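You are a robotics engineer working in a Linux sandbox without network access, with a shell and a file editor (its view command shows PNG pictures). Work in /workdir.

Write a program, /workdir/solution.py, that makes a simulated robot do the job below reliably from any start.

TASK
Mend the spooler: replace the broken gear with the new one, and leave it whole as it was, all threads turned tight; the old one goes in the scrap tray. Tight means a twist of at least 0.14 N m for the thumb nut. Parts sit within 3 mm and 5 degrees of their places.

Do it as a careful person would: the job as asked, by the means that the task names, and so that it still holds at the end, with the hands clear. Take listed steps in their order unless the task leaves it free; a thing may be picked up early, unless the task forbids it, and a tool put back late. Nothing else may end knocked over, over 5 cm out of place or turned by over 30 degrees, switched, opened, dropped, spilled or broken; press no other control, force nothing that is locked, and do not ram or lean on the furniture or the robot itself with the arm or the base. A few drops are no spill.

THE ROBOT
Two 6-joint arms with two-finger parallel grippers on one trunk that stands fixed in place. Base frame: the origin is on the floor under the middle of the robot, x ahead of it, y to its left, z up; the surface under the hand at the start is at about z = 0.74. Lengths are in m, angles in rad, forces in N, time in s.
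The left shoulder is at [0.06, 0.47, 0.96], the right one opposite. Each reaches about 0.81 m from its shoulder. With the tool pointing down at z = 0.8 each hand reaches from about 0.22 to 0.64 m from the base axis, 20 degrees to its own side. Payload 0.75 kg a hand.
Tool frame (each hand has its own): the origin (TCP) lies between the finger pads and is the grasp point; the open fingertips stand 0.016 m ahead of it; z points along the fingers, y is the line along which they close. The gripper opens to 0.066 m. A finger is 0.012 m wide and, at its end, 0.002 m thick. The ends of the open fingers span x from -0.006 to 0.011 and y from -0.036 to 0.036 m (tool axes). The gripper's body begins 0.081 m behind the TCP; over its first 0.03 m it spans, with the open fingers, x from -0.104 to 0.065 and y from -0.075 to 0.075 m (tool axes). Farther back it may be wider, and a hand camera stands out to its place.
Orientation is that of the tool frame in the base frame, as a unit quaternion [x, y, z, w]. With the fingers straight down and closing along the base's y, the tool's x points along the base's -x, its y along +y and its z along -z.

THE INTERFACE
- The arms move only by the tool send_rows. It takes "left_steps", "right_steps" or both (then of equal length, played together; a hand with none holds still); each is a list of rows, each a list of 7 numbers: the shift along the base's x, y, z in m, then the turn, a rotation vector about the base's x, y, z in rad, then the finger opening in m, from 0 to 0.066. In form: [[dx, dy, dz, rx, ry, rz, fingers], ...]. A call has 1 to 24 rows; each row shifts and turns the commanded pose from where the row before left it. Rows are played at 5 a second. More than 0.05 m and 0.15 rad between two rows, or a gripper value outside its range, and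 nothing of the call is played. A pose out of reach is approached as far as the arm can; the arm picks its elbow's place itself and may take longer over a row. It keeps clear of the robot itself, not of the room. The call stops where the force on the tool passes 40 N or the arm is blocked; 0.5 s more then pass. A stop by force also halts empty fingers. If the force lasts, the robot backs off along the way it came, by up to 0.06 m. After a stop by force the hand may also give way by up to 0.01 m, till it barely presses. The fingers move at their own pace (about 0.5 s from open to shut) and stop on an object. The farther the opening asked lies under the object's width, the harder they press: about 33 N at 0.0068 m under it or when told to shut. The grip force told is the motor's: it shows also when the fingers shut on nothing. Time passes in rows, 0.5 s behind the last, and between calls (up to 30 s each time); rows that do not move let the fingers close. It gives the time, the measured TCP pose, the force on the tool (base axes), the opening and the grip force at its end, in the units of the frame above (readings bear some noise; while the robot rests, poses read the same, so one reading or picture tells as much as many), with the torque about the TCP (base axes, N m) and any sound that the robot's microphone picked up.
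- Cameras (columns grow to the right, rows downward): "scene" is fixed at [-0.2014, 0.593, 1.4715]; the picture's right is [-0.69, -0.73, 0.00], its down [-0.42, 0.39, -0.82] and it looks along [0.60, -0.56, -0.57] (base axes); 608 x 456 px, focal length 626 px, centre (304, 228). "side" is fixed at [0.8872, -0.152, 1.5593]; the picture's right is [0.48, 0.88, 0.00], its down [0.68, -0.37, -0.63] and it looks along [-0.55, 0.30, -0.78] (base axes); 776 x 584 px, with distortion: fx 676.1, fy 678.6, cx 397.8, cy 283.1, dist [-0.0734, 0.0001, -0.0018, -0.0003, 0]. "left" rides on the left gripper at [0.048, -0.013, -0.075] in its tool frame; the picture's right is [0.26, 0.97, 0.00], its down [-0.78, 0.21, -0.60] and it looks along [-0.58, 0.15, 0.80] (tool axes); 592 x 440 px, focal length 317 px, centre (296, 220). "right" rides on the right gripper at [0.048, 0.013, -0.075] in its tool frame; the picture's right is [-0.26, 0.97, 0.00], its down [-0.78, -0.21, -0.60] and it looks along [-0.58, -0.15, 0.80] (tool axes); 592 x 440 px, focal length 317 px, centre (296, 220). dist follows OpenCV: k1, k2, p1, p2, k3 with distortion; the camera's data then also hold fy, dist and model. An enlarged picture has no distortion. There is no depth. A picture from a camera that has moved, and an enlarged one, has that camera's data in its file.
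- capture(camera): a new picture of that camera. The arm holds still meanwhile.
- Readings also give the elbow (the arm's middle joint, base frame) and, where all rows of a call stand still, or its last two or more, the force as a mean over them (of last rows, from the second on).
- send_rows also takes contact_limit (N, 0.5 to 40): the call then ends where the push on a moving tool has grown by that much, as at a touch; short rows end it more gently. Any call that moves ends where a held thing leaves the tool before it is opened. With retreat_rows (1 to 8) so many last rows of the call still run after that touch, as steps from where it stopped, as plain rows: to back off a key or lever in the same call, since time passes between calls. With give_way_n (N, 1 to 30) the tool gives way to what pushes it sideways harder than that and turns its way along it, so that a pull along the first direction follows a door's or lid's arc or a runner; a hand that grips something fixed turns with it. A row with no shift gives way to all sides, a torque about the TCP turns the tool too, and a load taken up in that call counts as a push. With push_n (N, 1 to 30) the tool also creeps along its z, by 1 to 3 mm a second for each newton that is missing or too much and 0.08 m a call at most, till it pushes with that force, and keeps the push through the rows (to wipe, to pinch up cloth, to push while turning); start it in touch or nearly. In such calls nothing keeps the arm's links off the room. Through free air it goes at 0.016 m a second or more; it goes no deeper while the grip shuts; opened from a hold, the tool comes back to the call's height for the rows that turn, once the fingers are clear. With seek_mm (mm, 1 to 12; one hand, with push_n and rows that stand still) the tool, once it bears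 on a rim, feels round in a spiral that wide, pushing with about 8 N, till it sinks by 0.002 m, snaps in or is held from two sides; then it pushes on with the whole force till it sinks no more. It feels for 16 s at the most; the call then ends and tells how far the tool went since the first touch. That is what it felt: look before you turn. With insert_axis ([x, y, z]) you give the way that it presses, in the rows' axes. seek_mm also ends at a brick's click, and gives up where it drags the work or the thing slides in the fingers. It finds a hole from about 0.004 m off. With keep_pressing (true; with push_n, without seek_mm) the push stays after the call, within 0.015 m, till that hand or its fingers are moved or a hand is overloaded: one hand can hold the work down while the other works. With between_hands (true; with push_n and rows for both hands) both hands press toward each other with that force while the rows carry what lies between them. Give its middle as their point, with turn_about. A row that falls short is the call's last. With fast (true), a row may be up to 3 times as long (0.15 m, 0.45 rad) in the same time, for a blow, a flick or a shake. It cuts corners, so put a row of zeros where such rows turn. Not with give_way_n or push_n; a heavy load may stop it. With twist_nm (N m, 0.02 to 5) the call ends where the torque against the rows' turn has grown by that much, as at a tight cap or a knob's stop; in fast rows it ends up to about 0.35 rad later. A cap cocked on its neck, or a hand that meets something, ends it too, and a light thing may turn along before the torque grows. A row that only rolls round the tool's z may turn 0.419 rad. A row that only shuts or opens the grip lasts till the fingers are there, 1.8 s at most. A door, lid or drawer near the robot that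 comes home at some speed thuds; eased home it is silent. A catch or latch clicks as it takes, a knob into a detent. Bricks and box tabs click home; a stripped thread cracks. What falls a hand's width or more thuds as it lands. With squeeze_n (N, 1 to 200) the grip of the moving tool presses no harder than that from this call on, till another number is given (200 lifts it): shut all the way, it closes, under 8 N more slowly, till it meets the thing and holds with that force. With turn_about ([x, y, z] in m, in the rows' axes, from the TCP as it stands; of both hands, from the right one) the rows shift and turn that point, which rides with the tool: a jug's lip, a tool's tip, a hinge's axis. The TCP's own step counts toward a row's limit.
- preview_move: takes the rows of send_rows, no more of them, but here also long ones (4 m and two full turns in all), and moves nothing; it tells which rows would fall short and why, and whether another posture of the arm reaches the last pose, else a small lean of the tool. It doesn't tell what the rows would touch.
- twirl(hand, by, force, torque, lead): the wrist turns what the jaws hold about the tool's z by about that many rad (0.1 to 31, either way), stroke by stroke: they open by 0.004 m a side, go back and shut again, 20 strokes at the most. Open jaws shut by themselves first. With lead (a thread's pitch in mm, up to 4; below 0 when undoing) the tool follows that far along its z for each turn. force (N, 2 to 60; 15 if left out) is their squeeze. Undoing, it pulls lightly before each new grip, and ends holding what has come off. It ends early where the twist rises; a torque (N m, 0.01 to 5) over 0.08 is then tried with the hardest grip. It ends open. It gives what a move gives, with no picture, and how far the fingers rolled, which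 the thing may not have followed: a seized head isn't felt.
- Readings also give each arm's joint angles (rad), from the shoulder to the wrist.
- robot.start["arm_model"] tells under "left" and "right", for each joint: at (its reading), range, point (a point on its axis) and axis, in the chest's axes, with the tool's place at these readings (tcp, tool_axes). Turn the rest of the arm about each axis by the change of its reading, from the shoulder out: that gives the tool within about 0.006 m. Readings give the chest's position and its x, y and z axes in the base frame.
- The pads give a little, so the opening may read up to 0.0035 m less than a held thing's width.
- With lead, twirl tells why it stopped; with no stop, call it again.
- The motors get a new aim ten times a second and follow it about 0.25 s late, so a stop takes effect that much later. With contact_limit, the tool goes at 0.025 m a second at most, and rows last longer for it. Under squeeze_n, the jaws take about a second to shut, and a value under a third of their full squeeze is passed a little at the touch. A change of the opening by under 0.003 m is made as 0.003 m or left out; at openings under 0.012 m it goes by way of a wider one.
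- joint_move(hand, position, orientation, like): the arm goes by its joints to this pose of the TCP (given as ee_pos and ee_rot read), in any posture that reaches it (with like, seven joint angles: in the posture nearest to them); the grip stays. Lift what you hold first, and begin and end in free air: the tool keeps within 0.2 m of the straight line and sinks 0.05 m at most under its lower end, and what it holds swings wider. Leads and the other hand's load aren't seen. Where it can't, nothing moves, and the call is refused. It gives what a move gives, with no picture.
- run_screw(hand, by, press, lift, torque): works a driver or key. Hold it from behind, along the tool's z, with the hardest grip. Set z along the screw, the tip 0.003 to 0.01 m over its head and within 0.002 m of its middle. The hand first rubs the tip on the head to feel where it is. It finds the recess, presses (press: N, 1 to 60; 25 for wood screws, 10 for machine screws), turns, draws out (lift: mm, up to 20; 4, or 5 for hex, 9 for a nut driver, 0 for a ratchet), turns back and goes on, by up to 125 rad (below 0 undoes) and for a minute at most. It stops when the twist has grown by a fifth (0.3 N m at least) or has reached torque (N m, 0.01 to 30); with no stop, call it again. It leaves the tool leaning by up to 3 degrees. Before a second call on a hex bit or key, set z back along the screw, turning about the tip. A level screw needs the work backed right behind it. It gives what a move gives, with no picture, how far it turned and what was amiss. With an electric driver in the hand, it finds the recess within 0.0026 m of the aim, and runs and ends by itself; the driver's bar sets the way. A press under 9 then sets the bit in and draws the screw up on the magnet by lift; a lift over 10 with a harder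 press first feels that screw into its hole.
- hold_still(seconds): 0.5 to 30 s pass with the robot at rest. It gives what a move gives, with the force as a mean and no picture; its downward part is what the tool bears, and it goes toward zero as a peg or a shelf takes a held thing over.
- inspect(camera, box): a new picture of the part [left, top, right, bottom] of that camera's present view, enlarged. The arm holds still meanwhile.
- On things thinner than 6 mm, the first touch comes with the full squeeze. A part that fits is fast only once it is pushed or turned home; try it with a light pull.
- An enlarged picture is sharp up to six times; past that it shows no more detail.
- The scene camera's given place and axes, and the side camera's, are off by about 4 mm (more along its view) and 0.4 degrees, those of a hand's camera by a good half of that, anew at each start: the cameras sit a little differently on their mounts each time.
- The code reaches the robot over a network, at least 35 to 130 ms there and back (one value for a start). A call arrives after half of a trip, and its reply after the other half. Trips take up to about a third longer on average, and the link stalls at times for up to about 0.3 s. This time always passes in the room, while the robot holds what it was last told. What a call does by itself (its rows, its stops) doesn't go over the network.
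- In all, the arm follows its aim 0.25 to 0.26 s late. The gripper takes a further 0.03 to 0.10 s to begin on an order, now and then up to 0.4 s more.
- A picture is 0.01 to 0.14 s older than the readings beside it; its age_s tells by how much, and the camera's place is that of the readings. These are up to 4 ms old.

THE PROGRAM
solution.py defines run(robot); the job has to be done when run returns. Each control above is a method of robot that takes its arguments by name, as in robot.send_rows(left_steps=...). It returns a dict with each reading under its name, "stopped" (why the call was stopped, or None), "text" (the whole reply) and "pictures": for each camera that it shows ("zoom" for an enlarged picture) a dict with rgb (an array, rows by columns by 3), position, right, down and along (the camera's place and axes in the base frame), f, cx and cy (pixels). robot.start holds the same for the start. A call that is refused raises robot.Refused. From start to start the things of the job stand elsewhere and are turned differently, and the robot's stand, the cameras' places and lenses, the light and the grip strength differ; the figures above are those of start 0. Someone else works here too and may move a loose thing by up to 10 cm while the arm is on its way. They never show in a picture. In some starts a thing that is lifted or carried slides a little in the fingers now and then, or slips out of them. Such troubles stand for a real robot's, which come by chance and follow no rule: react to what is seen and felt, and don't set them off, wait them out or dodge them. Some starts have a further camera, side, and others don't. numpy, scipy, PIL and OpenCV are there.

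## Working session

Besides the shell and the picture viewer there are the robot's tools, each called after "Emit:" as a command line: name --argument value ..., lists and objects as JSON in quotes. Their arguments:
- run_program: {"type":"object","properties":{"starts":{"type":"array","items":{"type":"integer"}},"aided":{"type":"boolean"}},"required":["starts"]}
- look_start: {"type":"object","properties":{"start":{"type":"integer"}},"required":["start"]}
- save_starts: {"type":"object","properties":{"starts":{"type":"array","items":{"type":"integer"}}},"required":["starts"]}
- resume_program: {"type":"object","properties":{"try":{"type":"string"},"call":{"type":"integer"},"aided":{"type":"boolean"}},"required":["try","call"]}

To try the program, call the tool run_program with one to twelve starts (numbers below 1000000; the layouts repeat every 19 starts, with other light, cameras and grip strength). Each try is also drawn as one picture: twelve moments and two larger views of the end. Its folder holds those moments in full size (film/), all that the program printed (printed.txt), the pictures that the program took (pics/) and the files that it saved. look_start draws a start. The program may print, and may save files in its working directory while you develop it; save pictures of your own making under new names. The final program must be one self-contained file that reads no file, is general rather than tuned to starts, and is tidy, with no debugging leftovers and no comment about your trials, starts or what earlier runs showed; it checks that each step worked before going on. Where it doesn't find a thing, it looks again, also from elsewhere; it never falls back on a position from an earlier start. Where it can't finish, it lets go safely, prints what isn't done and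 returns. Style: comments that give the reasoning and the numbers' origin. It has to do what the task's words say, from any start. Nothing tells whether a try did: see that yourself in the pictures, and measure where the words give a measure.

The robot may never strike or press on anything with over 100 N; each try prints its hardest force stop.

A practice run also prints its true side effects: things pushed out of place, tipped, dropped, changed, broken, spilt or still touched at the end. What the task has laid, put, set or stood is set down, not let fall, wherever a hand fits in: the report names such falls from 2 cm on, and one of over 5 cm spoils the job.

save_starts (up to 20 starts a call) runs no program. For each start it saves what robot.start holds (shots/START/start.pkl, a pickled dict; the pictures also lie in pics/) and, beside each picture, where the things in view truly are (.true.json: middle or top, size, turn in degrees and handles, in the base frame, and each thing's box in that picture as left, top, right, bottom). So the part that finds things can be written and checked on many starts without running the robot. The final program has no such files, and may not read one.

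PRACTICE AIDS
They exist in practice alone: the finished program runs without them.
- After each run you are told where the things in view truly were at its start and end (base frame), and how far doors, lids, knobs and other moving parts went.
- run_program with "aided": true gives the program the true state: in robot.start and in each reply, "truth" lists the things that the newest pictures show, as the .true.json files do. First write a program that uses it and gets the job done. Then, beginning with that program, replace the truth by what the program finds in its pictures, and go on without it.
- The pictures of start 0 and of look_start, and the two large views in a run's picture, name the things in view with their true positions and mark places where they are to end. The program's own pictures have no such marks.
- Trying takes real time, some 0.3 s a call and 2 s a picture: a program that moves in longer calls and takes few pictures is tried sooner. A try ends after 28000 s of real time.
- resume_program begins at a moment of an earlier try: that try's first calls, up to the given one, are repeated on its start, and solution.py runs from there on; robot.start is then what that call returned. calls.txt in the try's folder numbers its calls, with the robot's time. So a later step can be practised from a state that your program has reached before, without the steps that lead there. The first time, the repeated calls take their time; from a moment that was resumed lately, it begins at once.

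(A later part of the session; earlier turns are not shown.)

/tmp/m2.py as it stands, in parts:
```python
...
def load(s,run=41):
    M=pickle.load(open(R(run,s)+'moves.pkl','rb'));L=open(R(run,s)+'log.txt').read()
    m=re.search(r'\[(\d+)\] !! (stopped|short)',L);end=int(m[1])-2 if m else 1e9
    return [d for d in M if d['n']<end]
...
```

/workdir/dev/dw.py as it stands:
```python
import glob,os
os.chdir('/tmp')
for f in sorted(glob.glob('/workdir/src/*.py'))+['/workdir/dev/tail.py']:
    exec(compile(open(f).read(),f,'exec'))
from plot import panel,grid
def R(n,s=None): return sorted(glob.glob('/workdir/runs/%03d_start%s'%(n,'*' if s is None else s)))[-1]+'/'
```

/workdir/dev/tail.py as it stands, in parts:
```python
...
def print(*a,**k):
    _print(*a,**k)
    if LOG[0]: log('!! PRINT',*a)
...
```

```bash
cd /workdir && cat src/d_parts.py src/b_mesh.py; cat dev/tail.py dev/mk.sh dev/lg.sh dev/ev.sh; ls dev
```

```text
# ---------------------------------------------------------------- the spooler and the other things
# All sizes are in mm and were measured in close pictures. The bench frame has its origin on the
# table under the nut, z up and y toward the crank. A part's origin is the middle of its bore,
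# in its underside.

CRANK_Y, SPINDLE_Y, PIN_YS = 58.0, -38.0, (-68.0, 104.0)
PITCH = 2 * np.pi / 22    # from tooth to tooth of the gear that is changed


def lettering():
    """The bold strokes of "HAND SPOOLER" on the plate: sharp edges that show in most views."""
    top, foot, arc = 3.2, -3.2, np.linspace(-90, 90, 7) * DEG

    def bowl(y, x0, x1, width):
        r = (x1 - x0) / 2
        return [(x0, y), *np.c_[x0 + r + r * np.sin(arc), y - width + 0.9 * r * (1 - np.cos(arc))], (x1, y)]

    lines = [[(foot, y), (top, y)] for y in (2.65, -1.4, -10.45, -14.7, -17.1, -32.2, -52.6, -58.25, -64.3)]
    lines += [[(x, y), (x, y - 4.3)] for x, y in ((0.15, 2.8), (-2.7, -52.5), (-2.7, -58.3), (0, -58.2), (2.7, -58.3))]
    lines += [[(foot, -3.35), (top, -5.6)], [(foot, -8.3), (top, -6.1)], [(2.9, -10.9), (-2.9, -14.3)],
              [(-0.4, -66.6), (foot, -68.6)],
              bowl(-17.1, -2.7, 2.7, 4.45), bowl(-32.2, -0.5, 2.7, 3.95), bowl(-64.3, -0.3, 2.7, 4.2)]
    lines += [ring(2.7, 0, y, np.linspace(0, 2 * np.pi, 17))[:, :2] for y in (-40.65, -47.7)]
    return joined([stroke(np.add(line, (-38.1, 0.9)), 14.1, 1.2) for line in lines])


def plate():
    """What is screwed to the table: the plate, its tabs, the end posts, the washer and the axle."""
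    meshes = [block(47.65, -87.75, 119.4, 0, 13.15, "teal", 13.6), lettering(),
              block(12, -110, -87.75, 0, 4.7, "teal"), block(12, 119.4, 142, 0, 4.7, "teal"),
              lathe([(9, 14), (9, 15.4), (0, 15.4)], "brass"),
              lathe([(5, 15.4), (5, 29), (3.8, 30.2), (3, 30.2), (3, 43.45), (1.65, 44.8), (0, 44.8)], "steel")]
    for y in PIN_YS:
        meshes += [lathe([(6, 14), (6, 29.5), (0, 29.5)], "teal", y),
                   lathe([(3, 29.5), (3, 37.8), (2, 38.8), (0, 38.8)], "steel", y)]
    return joined(meshes)


def wheel(teeth, hub):
    """The crank's or the spindle's gear with its shaft."""
    rim = teeth - 5.65
    return (gear(teeth, [(0, 0)], [(rim, 12), (rim, 10.5), (0, 10.5)], "cream")
            + lathe([(hub, 10.5), (hub, 20.5), (hub - 1.5, 22), (6, 22), (6, 33), (5, 34), (0, 34)], "cream"))


def idler(paint, tip=2.05):
    face = [(16.35, 0), (16.35, 1.5), (9.2, 1.5), (9.2, 0), (5.3, 0)]
    return gear(22, face[::-1], [(r, 12 - z) for r, z in face] + [(5.3, 0)], paint, tip)


def cover():
    """A clear strip, built of five fields with a hole in each."""
    holes = [(PIN_YS[0], 3.4), (SPINDLE_Y, 8.4), (0, 3.4), (CRANK_Y, 10.4), (PIN_YS[1], 3.4)]
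    cuts, fields = [-78, -55, -17, 29, 85, 114], []
    angles = (np.arange(24) * 15 - 45) * DEG
    for (y, r), a, b in zip(holes, cuts, cuts[1:]):
        corners = [(17, a, 0), (17, b, 0), (-17, b, 0), (-17, a, 0), (17, a, 0)]
        rim = np.concatenate([np.linspace(p, q, 6, endpoint=False) for p, q in zip(corners, corners[1:])])
        bore = ring(r, 0, y, angles)
        fields.append(loft([bore + 6 * UP, bore, rim, rim + 6 * UP, bore + 6 * UP, bore], "glass"))
    return joined(fields)


def nut():
    return lathe([(3.25, 0), (7, 0), (7, 3.7), (10.85, 3.7), (10.85, 12.55), (10.35, 13.05),
                  (3.25, 13.05), (3.25, 0)], "brass")


def crank():
    return joined([lathe([(0, 0), (10.8, 0), (10.8, 21.6), (0, 21.6)], "red"),
                   block(6.6, 0, 48, 16, 21.58, "red"),
                   lathe([(0, 16), (9, 16), (9, 21.6), (0, 21.6)], "red", 48),
                   lathe([(0, 25), (9, 25), (9, 51), (6, 54), (0, 54)], "wood", 48)])


def cone():
    return lathe([(0, 0), (11, 0), (11, 13.8), (29.3, 13.8), (29.3, 15.7), (18.9, 15.7), (12.15, 95.6),
                  (0, 95.6)], "white")


def tray():
    """Its long side lies along y."""
    walls = [(50, 0), (50, 30), (46, 30), (46, 4)]
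    return capped([rounded(x, -x - 10, x + 10, x - 40, z) for x, z in walls], "red")


def leaflet(length=297):
    """An A3 board that leans back, toward x, from its foot along y."""
    top = length * np.array([np.sin(27 * DEG), 0, np.cos(27 * DEG)])
    return capped([rounded(1.5, -210, 210, 0, 0) + offset for offset in (0, top)], "paper")


def fingers(width):
    """The two fingers in the tool frame, as the hand's camera sees them."""
    tip = [(-1.9, 0, 16.3), (8, 0, 16.6), (8, 1.73, 16.6), (-1.9, 1.73, 16.3)]
    root = [(-19.9, 5, -34), (20.4, 5, -34), (18.1, 24.2, -34), (-19.9, 24.2, -34)]
    return paired([root, tip], width)


def knuckles(width):
    """A rough hull of what lies behind the fingers; it only marks what cannot be seen."""
    levels = ((-22, 21, 7, -60), (-20, 27, 6.5, -50), (-18, 26, 6, -43), (-16, 20, 5, -33))
    return paired([[(a, y, z), (b, y, z), (b, y + 22, z), (a, y + 22, z)] for a, b, y, z in levels], width)


def paired(rings, width):
    rings = np.array(rings, float) + (0, width / 2 / MM, 0)
    return capped(list(rings), "black") + capped(list(rings[:, ::-1] * (1, -1, 1)), "black")
# ---------------------------------------------------------------- shapes of the things

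# Typical RGB of each surface where it faces up. Only the direction of the contrast between two
# surfaces is used, so the light and the colour cast matter little.
PAINTS = {"table": (118, 135, 158), "teal": (35, 80, 102), "cream": (200, 185, 160),
          "white": (200, 195, 195), "red": (150, 32, 36), "wood": (195, 155, 110),
          "brass": (140, 95, 20), "orange": (185, 80, 35), "grey": (62, 60, 62),
          "steel": (120, 120, 125), "glass": (110, 138, 135), "black": (18, 18, 18),
          "paper": (190, 180, 175)}
PAINT_INDEX = {name: i for i, name in enumerate(PAINTS)}
PAINT_RGB = np.array(list(PAINTS.values()), float)


class Mesh:
    """Flat four-sided faces, and the edges between them."""

    def __init__(self, quads, paint, edges, sides):
        self.quads, self.paint, self.edges, self.sides = quads, paint, edges, sides
        self.normals = unit(np.cross(quads[:, 2] - quads[:, 0], quads[:, 3] - quads[:, 1]))
        bend = (self.normals[sides[:, 0]] * self.normals[sides[:, 1]]).sum(1)
        self.sharp = bend < np.cos(32 * DEG)
        self.opaque = paint[0] != PAINT_INDEX["glass"]
        self.low, self.high = quads.min((0, 1)), quads.max((0, 1))

    def __add__(self, other):
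        return Mesh(np.r_[self.quads, other.quads], np.r_[self.paint, other.paint],
                    np.r_[self.edges, other.edges], np.r_[self.sides, other.sides + len(self.quads)])

    def moved(self, T):
        other = copy.copy(self)
        other.quads, other.edges = apply(T, self.quads), apply(T, self.edges)
        other.normals = self.normals @ T[:3, :3].T
        other.fronts = (other.normals * other.quads[:, 0]).sum(1) < 0    # facing the origin
        return other

    def dots(self, spacing):
        """Points spread over the faces, for judging distances."""
        longest = norm(self.quads - np.roll(self.quads, 1, axis=1)).max(1)
        steps, found = np.ceil(longest / spacing).astype(int), []
        for count in np.unique(steps):
            u, v = np.mgrid[0:1:(count + 1) * 1j, 0:1:(count + 1) * 1j].reshape(2, -1)
            blend = np.c_[(1 - u) * (1 - v), u * (1 - v), u * v, (1 - u) * v]
            found.append((blend @ self.quads[steps == count]).reshape(-1, 3))
        found = np.concatenate(found)
        return found[np.unique(np.rint(found / spacing), axis=0, return_index=True)[1]]


def joined(meshes):
    return sum(meshes[1:], meshes[0])


def loft(rings, paint):
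    """A skin over rings of points (mm). The rings run anticlockwise, and follow each other
    outward along the underside, up the flank and inward along the top."""
    a = np.array(rings, float) * MM
    b = np.roll(a, -1, axis=1)
    face = np.arange((len(a) - 1) * a.shape[1]).reshape(len(a) - 1, -1)
    quads = np.stack([a[:-1], b[:-1], b[1:], a[1:]], 2).reshape(-1, 4, 3)
    edges = np.r_[np.stack([a[1:-1], b[1:-1]], 2).reshape(-1, 2, 3),
                  np.stack([a[:-1], a[1:]], 2).reshape(-1, 2, 3)]
    sides = np.r_[np.stack([face[:-1], face[1:]], 2).reshape(-1, 2),
                  np.stack([np.roll(face, 1, axis=1), face], 2).reshape(-1, 2)]
    return Mesh(quads, np.full(len(quads), PAINT_INDEX[paint]), edges, sides)


def ring(radius, z, y=0.0, angles=np.arange(40) * 9 * DEG):
    return np.c_[radius * np.cos(angles), y + radius * np.sin(angles), np.full(len(angles), z)]


def lathe(profile, paint, y=0.0):
    """A turned body from its (radius, height) profile."""
    return loft([ring(r, z, y) for r, z in profile], paint)


def rounded(x, y0, y1, corner, z):
    """A rectangle from -x to x and y0 to y1 with round corners."""
    arc = np.linspace(0, 90 * DEG, 7 if corner else 1)
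    centres = [(x - corner, y1 - corner), (corner - x, y1 - corner),
               (corner - x, y0 + corner), (x - corner, y0 + corner)]
    return np.concatenate([ring(corner, z, cy, arc + k * 90 * DEG) + (cx, 0, 0)
                           for k, (cx, cy) in enumerate(centres)])


def capped(rings, paint):
    """A solid from its rings, closed at both ends."""
    ends = [np.broadcast_to(np.mean(r, 0), np.shape(r)) for r in (rings[0], rings[-1])]
    return loft([ends[0], *rings, ends[1]], paint)


def block(x, y0, y1, z0, z1, paint, corner=0.0):
    return capped([rounded(x, y0, y1, corner, z) for z in (z0, z1)], paint)


def gear(teeth, under, top, paint, tip=2.05):
    """A module 2 gear, 12 mm thick, with a tooth on its x axis. under and top are the turned
    profiles of its two faces; tip is how far the teeth pass the pitch circle."""
    half = np.array([-2.1, -1.53, -0.66, 0.66, 1.53, 2.1])
    radii = teeth + np.minimum([-2.45, 0, 2.05, 2.05, 0, -2.45], np.reshape(tip, (-1, 1)))
    radii = np.broadcast_to(radii, (teeth, 6))
    angles = (np.arange(teeth)[:, None] * 2 * np.pi / teeth + half / radii).ravel()
    profile = [*under, (radii.ravel(), 0), (radii.ravel(), 12), *top]
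    return loft([ring(r, z, angles=angles) for r, z in profile], paint)


def stroke(points, z, width=1.3):
    """A pen line through (x, y) points."""
    points = np.array(points, float)
    ends = unit(np.diff(points, axis=0))
    along = unit(np.r_[ends[:1], ends[1:] + ends[:-1], ends[-1:]])
    side = np.c_[along[:, 1], -along[:, 0]] * width / 2
    middle = np.r_[points, points[::-1]]
    outline = middle + np.r_[side, -side[::-1]]
    return loft([np.c_[p, np.full(len(p), h)] for p, h in
                 ((outline, z), (outline, z + 0.02), (middle, z + 0.02))], "white")




# ======================= development wrapper =======================
import pickle,time,traceback,os
np.set_printoptions(precision=1,suppress=True,linewidth=250)
U=np.array([1e3,1e3,1e3,57.3,57.3,57.3])
LOG=[None,None]
def log(*a):
    t='[%d] '%(LOG[1].n if LOG[1] else 0)+' '.join(str(x) for x in a)
    if LOG[0]: LOG[0].write(t+'\n');LOG[0].flush()
    else: print(t)
class Dev:
    def __init__(s,robot): s.r=robot;s.n=0;s.pics=[];s.start=robot.start;s.Refused=robot.Refused;s.time=0;s.truth={t['name']:t for t in robot.start.get('truth',[])}
    def __getattr__(s,k):
        f=getattr(s.r,k)
        def g(**kw):
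            s.n+=1;r=f(**kw);s.last=r;s.time=r.get('time_s',s.time)
            if k in('capture','inspect'): s.pics.append(r['pictures'])
            s.truth.update({t['name']:t for t in r.get('truth',[])})
            if "out of reach" in r.get("text",""): log("!! short:",re.search("out of reach.*",r["text"])[0][:200])
            if r.get('stopped'): log('!! stopped:',r['stopped'][:200])
            if r.get('heard'): log('!! heard:',r['heard'])
            return r
        return g
def drawfit(view,guesses,gamma=0.8,text=''):
    im=np.ascontiguousarray(np.uint8(255*(view.rgb[...,::-1]/255.)**gamma))
    for g in guesses:
        for o in g.outlines:
            if o.view is not view: continue
            _,px,_=o.placed(g.T)
            w=o.misses(g.T,1.5*view.blur)[1] if hasattr(o,'found') else np.ones(len(px))
            for p,v in list(zip(px,w))[::2]:
                cv2.circle(im,tuple(np.int32(p*16)),12,(0,255,0) if v>0.4 else (255,0,255),-1,cv2.LINE_AA,4)
    cv2.putText(im,text,(5,im.shape[0]-8),0,.55,(0,255,255),2)
    return im
def allthings(b): return [b.plate,b.leaflet,b.tray,b.new,b.old,b.cover,b.nut,b.crank,b.cone,*b.wheels]
def state(b):
    H=[{a:(v.__dict__ if a=='chain' else v.name if a=='held' and v else v) for a,v in h.__dict__.items() if a!='robot'} for h in b.hands]
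    return dict(n=b.robot.n,B=b.B,P=b.P,H=H,bare=b.bare,active=b.active and b.active.side,names=[t.name for t in b.things],step=getattr(b,'step',-1),
                T=[{k:v for k,v in t.__dict__.items() if k in('T','grip','slack','last','origin')} for t in allthings(b)])
def restore(robot,S):
    st=pickle.load(open('/workdir/shots/8/start.pkl','rb'));robot.start,keep=st,robot.start;b=Mechanic(robot);robot.start=keep
    robot.n,b.B,b.P,b.bare,b.step=S['n'],S['B'],S['P'],S['bare'],S['step']
    by={t.name:t for t in allthings(b)};b.things=[by[n] for n in S['names']]
    for t,v in zip(allthings(b),S['T']): t.__dict__.update(v)
    for h,d in zip(b.hands,S['H']):
        if h.side==S['active']: b.active=h
        for a,v in d.items():
            if a=='chain': h.chain.__dict__.update(v)
            elif a=='held' and v: h.held=by[v]
            else: setattr(h,a,v)
    return b
TRUE={'cone':'winding cone','crank':'spooler crank','cover':'gear cover'}
def tru(b,t):
    x=b.robot.truth.get(TRUE.get(t.name,t.name));return x and '%s y%s t%s'%(x['centre'],x['yaw'],x['tilt'])
def wrapm(cls,name):
    def deco(f):
        old=getattr(cls,name);setattr(cls,name,lambda s,*a,**k:f(old,s,*a,**k))
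    return deco
def short(t): return {'spooler':'plate','crank gear':'W1','spindle gear':'W2','broken gear':'old','new gear':'new','thumb nut':'nut','scrap tray':'tray'}.get(t.name,t.name)
@wrapm(Bench,'look')
def _(old,b,h,focus=None,reach=0):
    S=pickle.dumps(state(b));b.robot.pics=[];t0=time.process_time();seen=old(b,h,focus,reach);n=b.robot.n;G=b.guesses;p=G[b.plate];f=focus or b.plate
    if LOG[0]: pickle.dump((S,b.robot.pics,h.side,focus and focus.name,reach),open('look%04d.pkl'%n,'wb'))
    g=G[f];R=np.kron(np.eye(2),(h.mount if h.held is f else inv(p.T))[:3,:3])
    log('look',h.side[0],short(f),'OK' if seen else 'NOT SEEN','%.1fs'%(time.process_time()-t0),'dP',gap(p.T,p.prior)*U,' '.join('%s %.2f/%d'%(short(t),x.support,x.count) for t,x in G.items() if x.shown>30),
        *(['| d',R@gap(g.T,g.prior if h.held is f else p.T@inv(p.prior)@g.prior)*U] if focus else []),*(['inhand',apply(f.grip,f.hold)*1e3] if h.held is f else []))
    if LOG[0]:
        for k,v in enumerate(b.views): cv2.imwrite('f%04d_%d.jpg'%(n,k),drawfit(v,G.values(),text=f'{n} {h.side} {short(f)}'))
    return seen
@wrapm(Hand,'advance')
def _(old,h,goal,point=(0,0,0),**k):
    tr=[(h.miss(goal,point),h.force)];of=h.follow
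    def fo(*a,**kk): of(*a,**kk);tr.append((h.miss(goal,point),h.force))
    h.follow=fo
    try: left=old(h,goal,point,**k)
    finally: del h.follow
    log('advance left %.1f'%(left*1e3),'xy',tr[-1][0][:2]*1e3,'z/F',' '.join('%.1f/%.0f'%(-m[2]*1e3,f[2]) for m,f in tr));return left
MOVES=[]
@wrapm(Hand,'follow')
def _(old,h,path,rest=0,pressing=False,**k):
    d=dict(n=h.robot.n,side=h.side,held=h.held and h.held.name,q0=h.q,a0=h.aimed(),bias=h.bias,path=np.array(path[-3:]),rows=len(path),rest=rest,pressing=pressing,F0=h.force)
    old(h,path,rest,pressing,**k);d.update(q1=h.q,a1=h.aimed(),F1=h.force,J=h.chain.forward(h.q)[1]);MOVES.append(d)
@wrapm(Hand,'settle')
def _(old,h,goal,point=(0,0,0),*a,**k):
    n=h.robot.n;old(h,goal,point,*a,**k);log('  settle',h.robot.n-n,h.miss(goal,point)*U)
@wrapm(Hand,'press')
def _(old,h,force,point):
    n=h.robot.n;f=h.force[2];z=h.tool[2,3];os_=h.send;tr=[];T0=h.tool
    def se(*a,**k):
        os_(*a,**k);tr.append('%.1f/%.0f'%((h.tool[2,3]-z)*1e3,h.force[2]))
        if 0: log('    ',h.force,(h.aimed()-h.q)*1e3,gap(h.tool,T0)*U,'tau',h.chain.forward(h.q)[1].T@np.r_[h.force,h.robot.last[h.side+'_wrist_torque']],'w %.1f'%(h.width*1e3))
    h.send=se
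    try: r=old(h,force,point)
    finally: del h.send
    log('press F %.1f ->'%f,*tr,'snapped',h.snapped);return r
@wrapm(Hand,'roll')
def _(old,h,a):
    T=h.tool;old(h,a);log('  roll %.2f twist %.2f lag %.3f w %.1f'%(a,h.twist,h.winding(h.aimed())-h.winding(h.q),h.width*1e3),'drift',gap(h.tool,T)[:3]*1e3,'F',h.force)
@wrapm(Hand,'grip')
def _(old,h,w,**k):
    old(h,w,**k)
    if w==0: log('grip w %.1f'%(h.width*1e3),k)
def descr(T):
    return '%s hd %.0f lean %.0f'%(np.round(T[:3,3]*1e3).astype(int),yaw_of(T@DOWN)/DEG,lean_of(T@DOWN)/DEG)
@wrapm(Planner,'plan')
def _(old,b,part,targets,costs):
    t0=time.process_time();c=old(b,part,targets,costs)
    if c:
        h,g,T=c;d=b.obstacles(part);ends=([b.place(part)@g] if part.T is not None else [])+[b.B@T@g]
        log('plan',short(part),h.side,' -> '.join('%s s%.3f c%.0f'%(descr(e),h.stretch(e),1e3*clearance(e,part.opening,d[d[:,2]>apply(e,[.003,0,.0165])[2]-.0005])) for e in ends),'%.1fs'%(time.process_time()-t0))
    else: log('plan',short(part),'NONE %.1fs'%(time.process_time()-t0))
    return c
@wrapm(Planner,'travel')
def _(old,b,h,goal,width=None):
    n=b.robot.n;old(b,h,goal,width);log('travel',h.side[0],descr(goal),'calls',b.robot.n-n,'miss',gap(h.within_reach(goal),h.tool)*U)
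@wrapm(Chart,'find')
def _(old,c,*a):
    sc,T=old(c,*a);log('find %.2f'%sc,np.round(T[:2,3]*1e3),'%.0f'%(yaw_of(T)/DEG));return sc,T
@wrapm(Scout,'find_leaflet')
def _(old,b,shots):
    old(b,shots);log('leaflet',b.leaflet.T is not None and (apply(b.place(b.leaflet),[.0965,0,0])*1e3,yaw_of(b.place(b.leaflet))/DEG-90),tru(b,b.leaflet))
    if LOG[0]: cv2.imwrite('bare.png',np.uint8(np.clip(b.chart(shots).likeness(Chart.TABLE,0,.2)*170+85,0,255))[::-1,::-1])
@wrapm(Mechanic,'sits')
def _(old,b,h,part,target):
    r=old(b,h,part,target);g=b.guesses[part];log('sits',short(part),r,gap(inv(b.guesses[b.plate].T)@g.T,target)*U,tru(b,part));return r
@wrapm(Mechanic,'recover')
def _(old,b):
    log('!! RECOVER');old(b)
class Fake:
    Refused=Exception
    def __init__(s,pics): s.p=list(pics);s.start={}
    def capture(s,**k): return dict(pictures=s.p.pop(0))
    inspect=capture
def replay(path):
    S,pics,side,focus,reach=pickle.load(open(path,'rb'));b=restore(Dev(Fake(pics)),pickle.loads(S));h=b.hands[side=='right']
    return b,h,focus and [t for t in allthings(b) if t.name==focus][0],reach
_print=print
def print(*a,**k):
    _print(*a,**k)
    if LOG[0]: log('!! PRINT',*a)
def run(robot):
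    robot=Dev(robot);LOG[:]=open('log.txt','w'),robot;t0=time.time();c0=time.process_time()
    try:
        if RESUME: b=restore(robot,pickle.load(open(RESUME,'rb')))
        else: b=Mechanic(robot);b.begin();b.step=0;log('B',b.B[:3,3]*1e3,yaw_of(b.B)/DEG,tru(b,b.nut),'zero',[h.zero/DEG for h in b.hands])
        steps=b.steps()
        for k in range(b.step,STOP):
            b.step=k;pickle.dump(state(b),open('mark%d.pkl'%k,'wb'));log('=== STEP',k,steps[k][0],'t',robot.time)
            steps[k][1](steps[k][2])
        b.withdraw(b.active);print('DONE')
    except Exception as e:
        log(traceback.format_exc());print('FAILED',repr(e))
    pickle.dump(MOVES,open('moves.pkl','wb'))
    print('calls',robot.n,'sim %.0f real %.0f cpu %.0f'%(robot.time,time.time()-t0,time.process_time()-c0))
#!/bin/bash
# usage: mk.sh [STOP] [RESUME]
cd /workdir; (cat src/*.py dev/tail.py; echo "STOP=${1:-10}"; if [ -n "$2" ]; then echo "RESUME='/workdir/runs/$2'"; else echo "RESUME=None"; fi) > solution.py; python3 -c "import ast;ast.parse(open('solution.py').read())"; python3 -m pyflakes solution.py 2>/dev/null | grep -v "unused\|redefin" | head
#!/bin/bash
# usage: lg.sh RUN START [from to] : log without travel lines
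f=/workdir/runs/$(printf %03d $1)_start$2/log.txt
awk -v a=${3:-0} -v b=${4:-99999} '{n=substr($1,2)+0; if($1 !~ /^\[/ || (n>=a&&n<=b)) print}' $f | cut -c1-${W:-210}
#!/bin/bash
# usage: ev.sh RUN START PATTERN BEFORE AFTER [nth]
f=/workdir/runs/$(printf %03d $1)_start$2/log.txt
grep -v "settle" $f | sed 's/dP \[[^]]*\]//; s/ \(W[12]\|tray\) [0-9./]*//g; s/; the commanded pose is now the measured one//; s/  */ /g' > /tmp/ev.txt
n=$(grep -n -- "$3" /tmp/ev.txt | sed -n "${6:-1}p" | cut -d: -f1)
sed -n "$((n-$4)),$((n+$5))p" /tmp/ev.txt | cut -c1-${W:-190}
XN.pkl
build.sh
cal2.pkl
dv.py
dw.py
ev.sh
exp1.py
exp10.py
exp11.py
exp12.py
exp13.py
exp14.py
exp15.py
exp16.py
exp2.py
exp3.py
exp4.py
exp5.py
exp6.py
exp7.py
exp8.py
exp9.py
fing.pkl
k009.pkl
kin.py
kin2.py
lg.sh
lib0.py
lib1.py
lib2.py
mk.sh
models.py
models_old.py
plot.py
py
rect.py
sh.py
tail.py
truths.py
```

```bash
cd /workdir && for s in 0 1 2 3 4 6 9 12 13 15 16 18; do echo "--- $s"; grep -a "!! \|=== STEP" runs/041_start$s/log.txt | grep -v RECOVER | grep -v "heard" | cut -c1-130 | sed 's/=== STEP \([0-9]\).*/S\1/' | tr '\n' ';' | cut -c1-1500; echo; done
```

```text
--- 0
[48] S0;[115] S1;[154] S2;[314] S3;[348] S4;[386] S5;[436] S6;[481] S7;[666] S8;[727] S9;[790] !! PRINT DONE;[790] !! PRINT calls 790 sim 843 real 582 cpu 45;

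--- 1
[38] S0;[105] S1;[146] S2;[306] S3;[342] S4;[380] S5;[439] S6;[486] S7;[667] !! stopped: stopped in row 2 (left hand): the held thing left the tool; the commanded pose is now the measured one;[667] !! PRINT trying again: the left arm stopped: stopped in row 2 (left hand): the held thing left the tool; the commanded pose ;[695] !! stopped: stopped in row 4 (left hand): the held thing left the tool; the commanded pose is now the measured one;[695] !! PRINT trying again: the left arm stopped: stopped in row 4 (left hand): the held thing left the tool; the commanded pose ;[715] !! stopped: stopped in row 9 (left hand): the held thing left the tool; the commanded pose is now the measured one;[715] !! PRINT trying again: the left arm stopped: stopped in row 9 (left hand): the held thing left the tool; the commanded pose ;[736] !! PRINT trying again: the fingers met something on the way to the thumb nut;[738] !! short: out of reach, approached as far as the arm can: row 1 (row 1: the arm is stretched; short by 0.019 m and 0.017 rad;[738] !! PRINT trying again: the left arm stopped: out of reach;[760] !! stopped: stopped in row 7 (left hand): the held thing left the tool; the commanded pose is now the measured one;[760] !! PRINT trying again: the left arm stopped: stopped in row 7 (left hand): the held thing left the tool; the commanded pose ;[780] !! PRINT trying again: the fingers met something on the way to the thumb nut;[782] !! short: out of reach, approached as far as the arm c

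--- 2
[37] S0;[101] S1;[134] S2;[293] S3;[322] S4;[372] S5;[434] S6;[482] S7;[671] S8;[716] S9;[769] !! PRINT DONE;[769] !! PRINT calls 769 sim 853 real 551 cpu 44;

--- 3
[40] S0;[106] S1;[149] S2;[174] !! stopped: stopped in row 3 (right hand): the held thing left the tool; the commanded pose is now the measured one;[174] !! PRINT trying again: the right arm stopped: stopped in row 3 (right hand): the held thing left the tool; the commanded pos;[261] !! PRINT FAILED Unfinished('not found: the thumb nut');[261] !! PRINT calls 261 sim 360 real 221 cpu 21;

--- 4
[38] S0;[107] S1;[138] S2;[286] S3;[321] S4;[420] S5;[485] S6;[539] S7;[713] S8;[774] S9;[825] !! PRINT DONE;[825] !! PRINT calls 825 sim 998 real 667 cpu 51;

--- 6
[40] S0;[107] S1;[142] S2;[289] S3;[310] !! PRINT trying again: the fingers missed the cover;[352] S4;[396] S5;[459] S6;[549] S7;[759] !! stopped: stopped in row 2 (left hand): the held thing left the tool; the commanded pose is now the measured one;[759] !! PRINT trying again: the left arm stopped: stopped in row 2 (left hand): the held thing left the tool; the commanded pose ;[832] !! stopped: stopped in row 9 (left hand): the force on the tool passed its limit at 46 N (the readings are from after the st;[832] !! PRINT trying again: the left arm stopped: stopped in row 9 (left hand): the force on the tool passed its limit at 46 N (t;[852] !! PRINT trying again: the fingers met something on the way to the thumb nut;[873] !! PRINT trying again: the fingers met something on the way to the thumb nut;[895] !! PRINT trying again: the fingers met something on the way to the thumb nut;[914] !! PRINT trying again: the fingers met something on the way to the thumb nut;[933] !! PRINT trying again: the fingers met something on the way to the thumb nut;[951] !!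 PRINT trying again: the fingers met something on the way to the thumb nut;[970] !! PRINT trying again: the fingers met something on the way to the thumb nut;[970] !! PRINT FAILED Unfinished('the thumb nut could not be put in its place');[970] !! PRINT calls 970 sim 1072 real 669 cpu 52;

--- 9
[39] S0;[105] S1;[149] S2;[193] !! stopped: stopped in row 3 (right hand): the held thing left the tool; the commanded pose is now the measured one;[193] !! PRINT trying again: the right arm stopped: stopped in row 3 (right hand): the held thing left the tool; the commanded pos;[289] !! PRINT FAILED Unfinished('not found: the thumb nut');[289] !! PRINT calls 289 sim 372 real 228 cpu 22;

--- 12
[38] S0;[104] S1;[137] S2;[281] S3;[317] S4;[345] !! PRINT trying again: the scrap tray is not where it was;[376] S5;[430] S6;[466] S7;[965] S8;[969] !! PRINT trying again: the crank is not where it was;[1023] S9;[1068] !! PRINT DONE;[1068] !! PRINT calls 1068 sim 1214 real 805 cpu 63;

--- 13
[37] S0;[97] S1;[129] S2;[283] S3;[320] S4;[338] !! stopped: stopped in row 7 (left hand): the held thing left the tool; the commanded pose is now the measured one;[338] !! PRINT trying again: the left arm stopped: stopped in row 7 (left hand): the held thing left the tool; the commanded pose ;[448] !! PRINT FAILED Unfinished('not found: the broken gear');[448] !! PRINT calls 448 sim 584 real 353 cpu 33;

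--- 15
[38] S0;[104] S1;[139] S2;[290] S3;[324] S4;[445] S5;[496] S6;[548] S7;[792] !! stopped: stopped in row 2 (left hand): the held thing left the tool; the commanded pose is now the measured one;[792] !! PRINT trying again: the left arm stopped: stopped in row 2 (left hand): the held thing left the tool; the commanded pose ;[1068] !! short: out of reach, approached as far as the arm can: row 1 (row 1: the arm is stretched; short by 0.02 m and 0.017 rad;[1068] !! PRINT trying again: the left arm stopped: out of reach;[1295] S8;[1345] S9;[1407] !! PRINT DONE;[1407] !! PRINT calls 1407 sim 1402 real 911 cpu 64;

--- 16
[40] S0;[103] S1;[135] S2;[295] S3;[330] S4;[369] !! PRINT trying again: the broken gear is not where it was;[416] S5;[470] S6;[507] S7;[563] !! stopped: stopped in row 7 (left hand): the force on the tool passed its limit at 47 N (the readings are from after the st;[563] !! PRINT trying again: the left arm stopped: stopped in row 7 (left hand): the force on the tool passed its limit at 47 N (t;[584] !! PRINT trying again: the fingers met something on the way to the thumb nut;[702] !! short: out of reach, approached as far as the arm can: row 1 (row 1: the arm is stretched; short by 0.007 m and 0.0 rad);[702] !! PRINT trying again: the left arm stopped: out of reach;[745] !! PRINT trying again: the fingers missed the thumb nut;[839] !! PRINT trying again: the fingers missed the thumb nut;[906] !! PRINT trying again: the fingers missed the thumb nut;[931] !! PRINT trying again: the fingers missed the thumb nut;[953] !! PRINT trying again: the fingers missed the thumb nut;[980] !! PRINT trying again: the fingers missed the thumb nut;[1006] !! PRINT trying again: the fingers missed the thumb nut;[1006] !! PRINT FAILED Unfinished('the thumb nut could not be put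 in its place');[1006] !! PRINT calls 1006 sim 1035 real 723 cpu 57;

--- 18
[38] S0;[107] S1;[141] S2;[293] S3;[322] S4;[361] S5;[419] S6;[460] S7;[634] !! stopped: stopped in row 2 (left hand): the held thing left the tool; the commanded pose is now the measured one;[634] !! PRINT trying again: the left arm stopped: stopped in row 2 (left hand): the held thing left the tool; the commanded pose ;[706] !! short: out of reach, approached as far as the arm can: row 1 (row 1: joint 2 at its end (1 is at the shoulder); short by ;[706] !! PRINT trying again: the left arm stopped: out of reach;[916] !! stopped: stopped in row 2 (left hand): the held thing left the tool; the commanded pose is now the measured one;[916] !! PRINT trying again: the left arm stopped: stopped in row 2 (left hand): the held thing left the tool; the commanded pose ;[932] !! PRINT trying again: the fingers met something on the way to the thumb nut;[946] !! PRINT trying again: the fingers met something on the way to the thumb nut;[962] !! PRINT trying again: the fingers met something on the way to the thumb nut;[977] !! PRINT trying again: the fingers met something on the way to the thumb nut;[993] !! PRINT trying again: the fingers met something on the way to the thumb nut;[1010] !! PRINT trying again: the fingers met something on the way to the thumb nut;[1024] !! PRINT trying again: the fingers met something on the way to the thumb nut;[1024] !! PRINT FAILED Unfinished('the thumb nut could not be put in its place');[1024] !! PRINT calls 1024 sim 1174 real 758 cpu 54;
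```

```bash
cd /workdir && dev/ev.sh 41 6 "missed the cover" 14 12
```

```text
[272] look l nut OK 0.3s plate 0.67/567 old 0.34/104 cover 0.62/255 nut 0.54/307 | d [ 0.1 0. 0.5 -0.1 0.2 0. ] inhand [-0.5 0. 11.1]
[272] plan nut left [276 128 760] hd 159 lean 0 s0.405 c19 0.0s
[275] travel l [276 128 780] hd 159 lean 0 calls 3 miss [-0.3 1.4 -3.8 0.7 0.5 0.1]
[277] look l nut OK 0.4s plate 0.83/34 crank 0.73/23 nut 0.39/219 | d [ 0.1 0. 0. -0.1 0.2 -0.3] inhand [-0.4 0. 11.1]
[285] advance left 4.4 xy [-2. 1.8] z/F 13.0/2 10.1/1 7.4/-0 5.4/0 4.4/10 4.5/13 4.4/17
[289] look l nut OK 0.1s plate 0.71/78 nut 0.68/121 | d [ 2.2 -3.2 0. -0.1 0.1 -0.8]
[289] === STEP 3 the cover taken off t 371.4
[289] plan cover right [371 69 787] hd -91 lean 12 s0.587 c22 -> [ 430 -202 757] hd -46 lean 12 s0.465 c48 0.0s
[292] travel l [ 260 470 1020] hd 0 lean 0 calls 3 miss [ 1. -1.1 -5.1 -0.4 1.5 0.2]
[294] travel r [371 54 856] hd -91 lean 12 calls 5 miss [ 0.1 -2. -3.5 0.1 -0.4 0.4]
[295] look r cover OK 0.2s plate 0.62/403 new 0.75/267 old 0.17/42 cover 0.60/155 nut 0.75/109 | d [ 0.1 -0.1 -0.2 -0.1 -0.1 -0. ]
[299] look r cover OK 0.2s plate 0.63/411 new 0.77/314 old 0.16/48 cover 0.61/212 nut 0.71/139 | d [ 0. -0.1 -0.4 -0. 0. -0.1]
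[304] advance left -2.0 xy [ 1.5 -1. ] z/F 18.3/-2 18.1/1 16.0/1 13.5/0 4.7/1 -2.0/1
[310] grip w 0.0 {'squeeze_n': 200}
[310] !! PRINT trying again: the fingers missed the cover
[310] !! RECOVER
[313] plan cover right [371 68 788] hd -91 lean 12 s0.586 c22 -> [ 430 -202 757] hd -46 lean 12 s0.465 c47 0.0s
[315] travel r [371 54 856] hd -91 lean 12 calls 2 miss [ 0. -0.6 -3.8 -0.4 0.2 0. ]
[316] look r cover OK 0.2s plate 0.61/398 new 0.71/253 old 0.15/37 cover 0.58/142 nut 0.73/110 | d [ 0.1 -0.1 -0.2 -0.1 -0. -0. ]
[319] look r cover OK 0.2s plate 0.63/416 new 0.77/301 old 0.18/54 cover 0.62/216 nut 0.73/144 | d [ 0. -0.1 -0.4 0. 0. -0.1]
[325] advance left -4.6 xy [0.8 1.9] z/F 18.7/0 16.7/1 10.7/-1 9.3/0 6.4/1 2.7/1 -4.6/1
[331] grip w 32.8 {'squeeze_n': 200}
[333] look r cover OK 2.0s plate 0.56/289 new 0.63/203 old 0.08/18 nut 0.69/129 cover 0.56/202 | d [-0.6 -0.2 0.3 0. 0.1 0.2] inhand [ 1.7 -0.2 16.8]
[333] plan cover right [ 430 -202 759] hd -46 lean 12 s0.464 c47 0.0s
[336] travel r [ 430 -202 779] hd -46 lean 12 calls 3 miss [ 1.4 0.8 -2.1 -0.4 0.6 0.1]
[337] look r cover OK 0.5s cover 0.59/317 | d [-0.1 -0.1 0.1 0.1 -0.1 -0.1] inhand [ 1.6 -0.1 17. ]
[348] advance left 3.0 xy [-1.2 -1.4] z/F 13.7/-2 12.5/1 10.7/0 8.2/1 5.6/1 3.4/1 3.2/2 3.0/11
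```

```bash
cd /workdir && cat > /tmp/a.py <<'E'
from dw import *
import sys
M=pickle.load(open(f'/workdir/runs/{sys.argv[1]}/moves.pkl','rb'))
for d in M:
    if int(sys.argv[2])<=d['n']<=int(sys.argv[3]):
        want=d['path'][-1]-d['q0'];got=d['q1']-d['q0']
        print(d['n'],d['rows'],'want',want*1e3,'got',got*1e3,'ahead',(d['a1']-d['q1'])*1e3,'bias',d['bias'][:3]*1e3,'dz want %.1f got %.1f'%((d['J']@want)[2]*1e3,(d['J']@got)[2]*1e3))
E
dev/py /tmp/a.py 041_start6 294 331 | sed 's/  */ /g'
```

```text
295 4 want [ 13. 111.1 -33.7 -2.7 -77.5 -4.5] got [ 13.2 112.8 -24. -2.3 -89.3 -3.8] ahead [ 1.2 12.4 -27.2 6. -6.4 -2.5] bias [ -1.1 1.1 -13.5] dz want -55.2 got -59.0
296 1 want [-0.1 -7.8 3.1 0. 0. 0. ] got [ 1.9 1.8 5.6 -0.9 -5.9 0.9] ahead [ -0.8 -21.5 -21.6 6.9 -0.5 -3.4] bias [ -1.1 1.1 -23.2] dz want 3.8 got -2.8
297 1 want [ -2.1 -3.5 -15.3 0.6 17.7 -1.6] got [ -0.8 -3. -15.8 1.5 17.9 -0.4] ahead [ -4.8 -25.9 -26.6 9. -0.7 -4.6] bias [ -1.1 -12.4 -23.2] dz want 6.6 got 6.5
299 1 want [ -1. 1.9 6.5 -0.6 -10.3 -2.9] got [-0.1 0.3 0.7 -3. -9.3 -3.2] ahead [ -5.7 1.7 -13.4 8.4 -5.5 -5. ] bias [ -2.3 -12.9 -23.2] dz want -3.0 got -0.1
300 1 want [-0.9 -0.1 4.6 2.3 1.9 0.6] got [-4.2 0.6 5.4 6.2 3.4 -5. ] ahead [ -3.1 1.1 -12.9 6. -3.1 4.4] bias [ -4. -7.4 -16.2] dz want -1.5 got -2.1
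301 1 want [ 3.3 4. 2.3 -3.6 -9.2 4.6] got [ 1.1 1. 6.8 -5.1 -13.7 8.4] ahead [ 0.8 8.7 -16.6 7.5 -1. 0.6] bias [ -4. -7.4 -16.2] dz want -3.0 got -2.5
302 1 want [ 2.3 6.3 -2.5 1.7 -0.7 -4.4] got [ 0.9 18. -6.9 5.6 1.6 -4.1] ahead [ 2.1 0.8 -15.7 6.2 -7.3 0. ] bias [ -1.7 -0.4 -16.2] dz want -3.0 got -8.8
303 1 want [ 1.4 0.5 10.1 -2.9 -20. -2.7] got [ 4.3 11.5 0.2 -3.3 -16.9 1.1] ahead [ -0.8 1.5 -2.2 6.3 -10.4 -3.8] bias [ -0.4 -0.4 -16.2] dz want -3.0 got -6.7
304 1 want [-2.9 -5. 3.5 0. 0. 0. ] got [-0. 0.8 5.4 -4.6 -0.4 1.1] ahead [ -5.7 -19.2 -2.9 10.9 -10.1 -4.9] bias [-0.4 -0.4 -5. ] dz want 1.9 got -2.4
305 1 want [-2.9 -9.3 5.5 5.1 -6.2 -5.3] got [-4.6 0.1 11.8 6.9 -8.8 -9.4] ahead [ -4.8 -32.4 -7.3 9.2 -7.8 -0.8] bias [ -4. -10.1 -5. ] dz want 4.4 got -3.4
306 1 want [ 1.7 -9.3 -6.3 -1.7 2.6 4.1] got [ -0.2 -21.1 5.4 -0.1 -2. 0.4] ahead [ 0.5 -24.6 -20.7 5.3 -1.8 2.9] bias [ -4. -23.3 -5. ] dz want 7.8 got 11.4
307 1 want [ 1.5 9.1 -6.2 0. 0. 0. ] got [ 0.7 -0.2 0.2 0.4 -8. 1.7] ahead [ 2. -1.1 -27.2 4.9 6.2 1.2] bias [ -1.3 -23.3 -16.7] dz want -3.6 got 0.4
312 6 want [ -0. -36.3 -29.9 -3.1 65.6 8.6] got [ -0.8 -28.3 -45. -5.3 75.5 14.5] ahead [ 0.2 -31.1 -13.3 6.9 -3.7 -2.4] bias [ -0.5 -10.2 -24.4] dz want 30.1 got 29.8
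313 2 want [ 0. -24. -60.7 -2.8 84.1 10.2] got [ -0.4 -18.6 -77.5 -6.8 97.3 14.8] ahead [ 0.6 -36.5 -4.4 8.6 -12.9 -3. ] bias [ -0.5 -18.1 -17.3] dz want 32.2 got 34.0
314 2 want [-11.5 -92.7 185.9 9.4 -89.1 -30.3] got [ -11.3 -101.5 191.2 10.8 -93.5 -30.8] ahead [ -3.2 -27.7 -9.6 7.3 -8.6 -2.5] bias [ -0.5 -23.5 -8.4] dz want -2.4 got 1.4
316 4 want [ 12.5 136.9 -85. -0.4 -47.1 6.5] got [ 12.5 118.6 -66.3 -2.6 -58.2 4. ] ahead [ 1.8 7.9 -31. 6.9 -1.5 3.5] bias [ -0.7 -23.5 -8.4] dz want -55.0 got -49.4
317 1 want [ 0. 18.3 -18.6 2.2 11.1 2.5] got [ 0.2 13.8 -10.9 3.3 6.4 0.5] ahead [ 1.6 12.4 -38.7 7.6 3.2 5.5] bias [ -0.7 -5.1 -27. ] dz want -5.6 got -5.1
319 1 want [-0.1 6.5 -2.8 -0.1 -3.4 -0.1] got [ -0.9 14.8 -22.3 1.4 7.2 -0.1] ahead [ 1.8 4.1 -19.2 7. -11.3 3.9] bias [ -0.7 -0.6 -34.7] dz want -3.0 got -2.0
320 1 want [ 0.8 -5.7 21.2 -1.4 -14.9 -0.6] got [ 0.3 1.5 17.5 -0.4 -22. 0.6] ahead [ 2.3 -20.8 -15.6 3.7 -4.2 1. ] bias [ -0.7 -0.6 -23.2] dz want -3.0 got -6.0
321 1 want [ 0.5 0.8 8.1 -0.4 -5.2 -2.7] got [ 1.4 1.7 0.9 -4.8 -1.2 -0.2] ahead [ 1.4 0.4 -8.4 7.4 -12.3 -1.6] bias [ -0.2 -11.7 -19.6] dz want -3.0 got -1.5
322 1 want [-0.9 1.1 8.1 4.5 -7. -3. ] got [ 0.1 0.4 9.1 3.2 -10.4 -3.3] ahead [-3.7 1.9 -8.2 8.7 -9.5 -1.9] bias [ -0.2 -11.7 -11.2] dz want -3.0 got -2.8
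323 1 want [-1. 4.6 0.8 1.6 -2.2 -0.4] got [ 0.1 0.3 12.4 1.4 -11.9 -3.5] ahead [ -5.5 6.3 -18.8 8.9 -3.3 0.9] bias [ -1.9 -11.1 -11.2] dz want -3.0 got -3.8
324 1 want [-1.1 9.7 -9.6 0.6 2.3 2.1] got [-2.3 13.2 -2.5 2.9 0. -0.6] ahead [ -5.1 6.7 -25.9 6.6 -1. 4.4] bias [ -3.8 -2.8 -14.8] dz want -3.0 got -7.3
325 1 want [ 1.2 -3.9 -7.3 -2.4 2.8 2.7] got [-0.5 -0.5 -9.9 -2.5 2.8 8.9] ahead [ 0.4 -19.3 -24.4 5.1 -0.4 -1.2] bias [ -3.8 -2.8 -23.1] dz want 4.7 got 3.4
326 1 want [ 1.7 -3.3 2.6 0. 0. 0. ] got [ 1. -0. 1.6 -0.2 -3.5 -0.9] ahead [ 1.1 -26.5 -18.1 5.3 3.1 -0.3] bias [ -2.1 -10.2 -23.1] dz want 1.2 got -0.4
327 1 want [ 0.8 -5.1 4.7 0. 0. 0. ] got [ 1.4 -5.9 0.9 -1.2 4.8 1.8] ahead [ 0.6 -29.6 -14.2 6.5 -1.7 -2.1] bias [ -1.4 -17.4 -22.1] dz want 1.6 got 3.2
328 1 want [-0.2 3. -1. 0. 0. 0. ] got [ 0.9 -1. 3. -1.1 -0.5 0.8] ahead [ -0.5 -0.4 -25. 7.6 -1.2 -2.9] bias [ -1.4 -17.4 -17. ] dz want -1.6 got -0.4
331 8 want [ -0. -36.2 -23.4 -2.8 59.2 7.6] got [ 0. -22.9 -41.1 -7.1 73.2 14.4] ahead [ -0.4 -39.7 -7.3 9.2 -11.8 -5.8] bias [ -1.4 -13.4 -21. ] dz want 28.1 got 25.1
```

```bash
cd /workdir && cat dev/plot.py | head -40; cat > /tmp/a.py <<'E'
from dw import *
import glob
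rows=[]
for f in sorted(glob.glob('/workdir/runs/041_start*/moves.pkl')):
    s=int(f.split('start')[1].split('/')[0])
    M=pickle.load(open(f,'rb'))
    for d in M:
        if d['n']<480 and abs(d['F1']).max()<7 and abs(d['F0']).max()<7:
            rows.append((s,d))
print(len(rows))
for j in range(6):
    out=[]
    for name,sel in (('still',lambda da:abs(da)<0.3e-3),('small',lambda da:0.3e-3<abs(da)<3e-3)):
        g=np.array([(d['q1']-d['q0'])[j]-(d['a1']-d['a0'])[j]*0 for s,d in rows if d['rows']==1 and sel((d['a1']-d['a0'])[j])])
        out.append('%s n=%d rms %.1f p50 %.1f p95 %.1f'%(name,len(g),np.sqrt((g**2).mean())*1e3,np.percentile(abs(g),50)*1e3,np.percentile(abs(g),95)*1e3))
    print(j,out)
for s0 in (0,1,2,3,4,6,9,12,13,15,16,18):
    o=[]
    for j in range(6):
        ah=np.array([[(d['a1']-d['q1'])[j],(d['q1']-d['q0'])[j]] for s,d in rows if s==s0 and d['side']=='left' and d['rows']==1])
        if len(ah)<10: continue
        p,m=ah[ah[:,1]>4e-3,0],ah[ah[:,1]<-4e-3,0]
        if len(p)>3 and len(m)>3: o.append('%5.1f±%.1f/%5.1f±%.1f'%(p.mean()*1e3,p.std()*1e3,m.mean()*1e3,m.std()*1e3))
        else: o.append(' '*19)
    print('%2d'%s0,' | '.join(o))
E
dev/py /tmp/a.py
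```

```text
import numpy as np,cv2
def panel(series,title='',W=500,H=320):
    im=np.full((H,W,3),255,np.uint8)
    xs=np.concatenate([s[0] for s in series]);ys=np.concatenate([s[1] for s in series])
    x0,x1,y0,y1=xs.min(),xs.max(),ys.min(),ys.max()
    if x1==x0:x1+=1
    if y1==y0:y1+=1
    cols=[(200,0,0),(0,0,220),(0,150,0),(150,0,150),(0,140,200),(0,0,0)]
    f=lambda x,y:(int(45+(x-x0)/(x1-x0)*(W-55)),int(H-25-(y-y0)/(y1-y0)*(H-45)))
    for t in np.linspace(0,1,5):
        x=x0+t*(x1-x0);y=y0+t*(y1-y0)
        cv2.line(im,f(x,y0),f(x,y1),(220,220,220));cv2.line(im,f(x0,y),f(x1,y),(220,220,220))
        cv2.putText(im,f'{x:.3g}',(f(x,y0)[0]-15,H-8),0,0.4,(0,0,0));cv2.putText(im,f'{y:.3g}',(2,f(x0,y)[1]+4),0,0.4,(0,0,0))
    for s,c in zip(series,cols*5):
        P=[f(x,y) for x,y in zip(s[0],s[1])]
        if len(s)<3:
            for p,q in zip(P,P[1:]): cv2.line(im,p,q,c,1,cv2.LINE_AA)
        for p in P: cv2.circle(im,p,2,c,-1)
    cv2.putText(im,title,(50,14),0,0.5,(0,0,0))
    return im
def grid(ims,n,fn=None):
    h=max(i.shape[0] for i in ims);w=max(i.shape[1] for i in ims)
    G=np.full((h*((len(ims)+n-1)//n),w*n,3),255,np.uint8)
    for k,i in enumerate(ims): G[(k//n)*h:(k//n)*h+i.shape[0],(k%n)*w:(k%n)*w+i.shape[1]]=i
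    if fn: cv2.imwrite(fn,G)
    return G
3084
0 ['still n=481 rms 0.9 p50 0.3 p95 2.2', 'small n=576 rms 2.1 p50 1.1 p95 4.3']
1 ['still n=55 rms 2.2 p50 0.5 p95 4.1', 'small n=127 rms 3.3 p50 2.0 p95 6.9']
2 ['still n=98 rms 3.9 p50 0.6 p95 7.7', 'small n=288 rms 4.7 p50 1.5 p95 10.2']
3 ['still n=641 rms 2.1 p50 0.9 p95 4.7', 'small n=408 rms 3.4 p50 1.5 p95 7.3']
4 ['still n=450 rms 4.3 p50 2.2 p95 8.8', 'small n=169 rms 4.6 p50 2.1 p95 9.6']
5 ['still n=594 rms 3.0 p50 1.2 p95 6.7', 'small n=377 rms 4.1 p50 2.0 p95 7.7']
 0  -0.3±2.4/ -4.4±1.7 |   1.3±4.8/-31.2±8.0 |  -7.3±7.5/-17.3±11.9 |  -0.2±6.6/ -2.8±5.5 |  -3.1±9.8/ -4.9±5.6 |   0.8±6.1/  1.6±5.6
 1   4.1±1.8/ -1.8±2.9 |   0.1±4.0/-34.4±5.4 | -14.9±8.0/-22.3±8.2 |   0.1±3.7/ -1.3±3.9 |   4.1±6.6/  3.4±6.2 |   8.5±5.4/  7.7±6.4
 2                     |   5.2±4.4/-19.8±2.9 | -21.0±16.8/-31.6±10.1 |                     |   7.9±5.2/  4.2±7.9 |   6.3±2.6/  4.0±2.2
 3 
 4                     |                     | -17.6±9.6/-20.5±11.1 |   2.1±5.6/ -1.4±4.9 |   1.0±5.5/  5.4±7.0 |   6.3±4.9/  0.6±6.2
 6                     |   2.6±4.1/-30.6±5.4 | -14.1±7.8/-22.9±9.0 |  -0.3±3.2/  0.3±3.0 |   3.3±7.3/  2.0±6.7 |   0.4±5.2/  0.8±5.3
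 9                     |                     |  -5.2±13.2/-14.9±7.7 |                     |  -0.3±3.0/ -5.8±10.7 |                    
12                     |                     |                     |                     |                     |                    
13                     |   0.1±6.9/-31.0±6.7 |  -7.3±22.8/-19.8±20.7 |   2.1±9.8/  4.8±9.4 |  -1.8±16.2/ -6.6±18.7 |  -1.0±8.4/  0.5±6.7
15   0.3±2.2/ -2.1±2.3 |   0.2±4.3/-30.3±7.9 |  -6.0±6.1/-15.0±6.2 |   0.1±6.8/ -1.9±5.5 |   1.7±6.8/ -4.3±6.3 |   3.5±4.6/  4.7±6.4
16                     |   1.2±3.9/-32.5±5.0 | -12.1±7.1/-18.1±8.2 |   0.7±4.0/ -2.5±3.0 |   1.3±7.6/  1.3±7.0 |  -1.5±4.5/ -2.0±5.8
18                     |  -1.7±3.7/-36.2±4.0 |  -8.8±6.8/-17.7±6.7 |   0.3±2.7/ -3.2±3.1 |   3.9±6.1/ -1.2±6.3 |   4.4±4.0/  2.5±3.9
```

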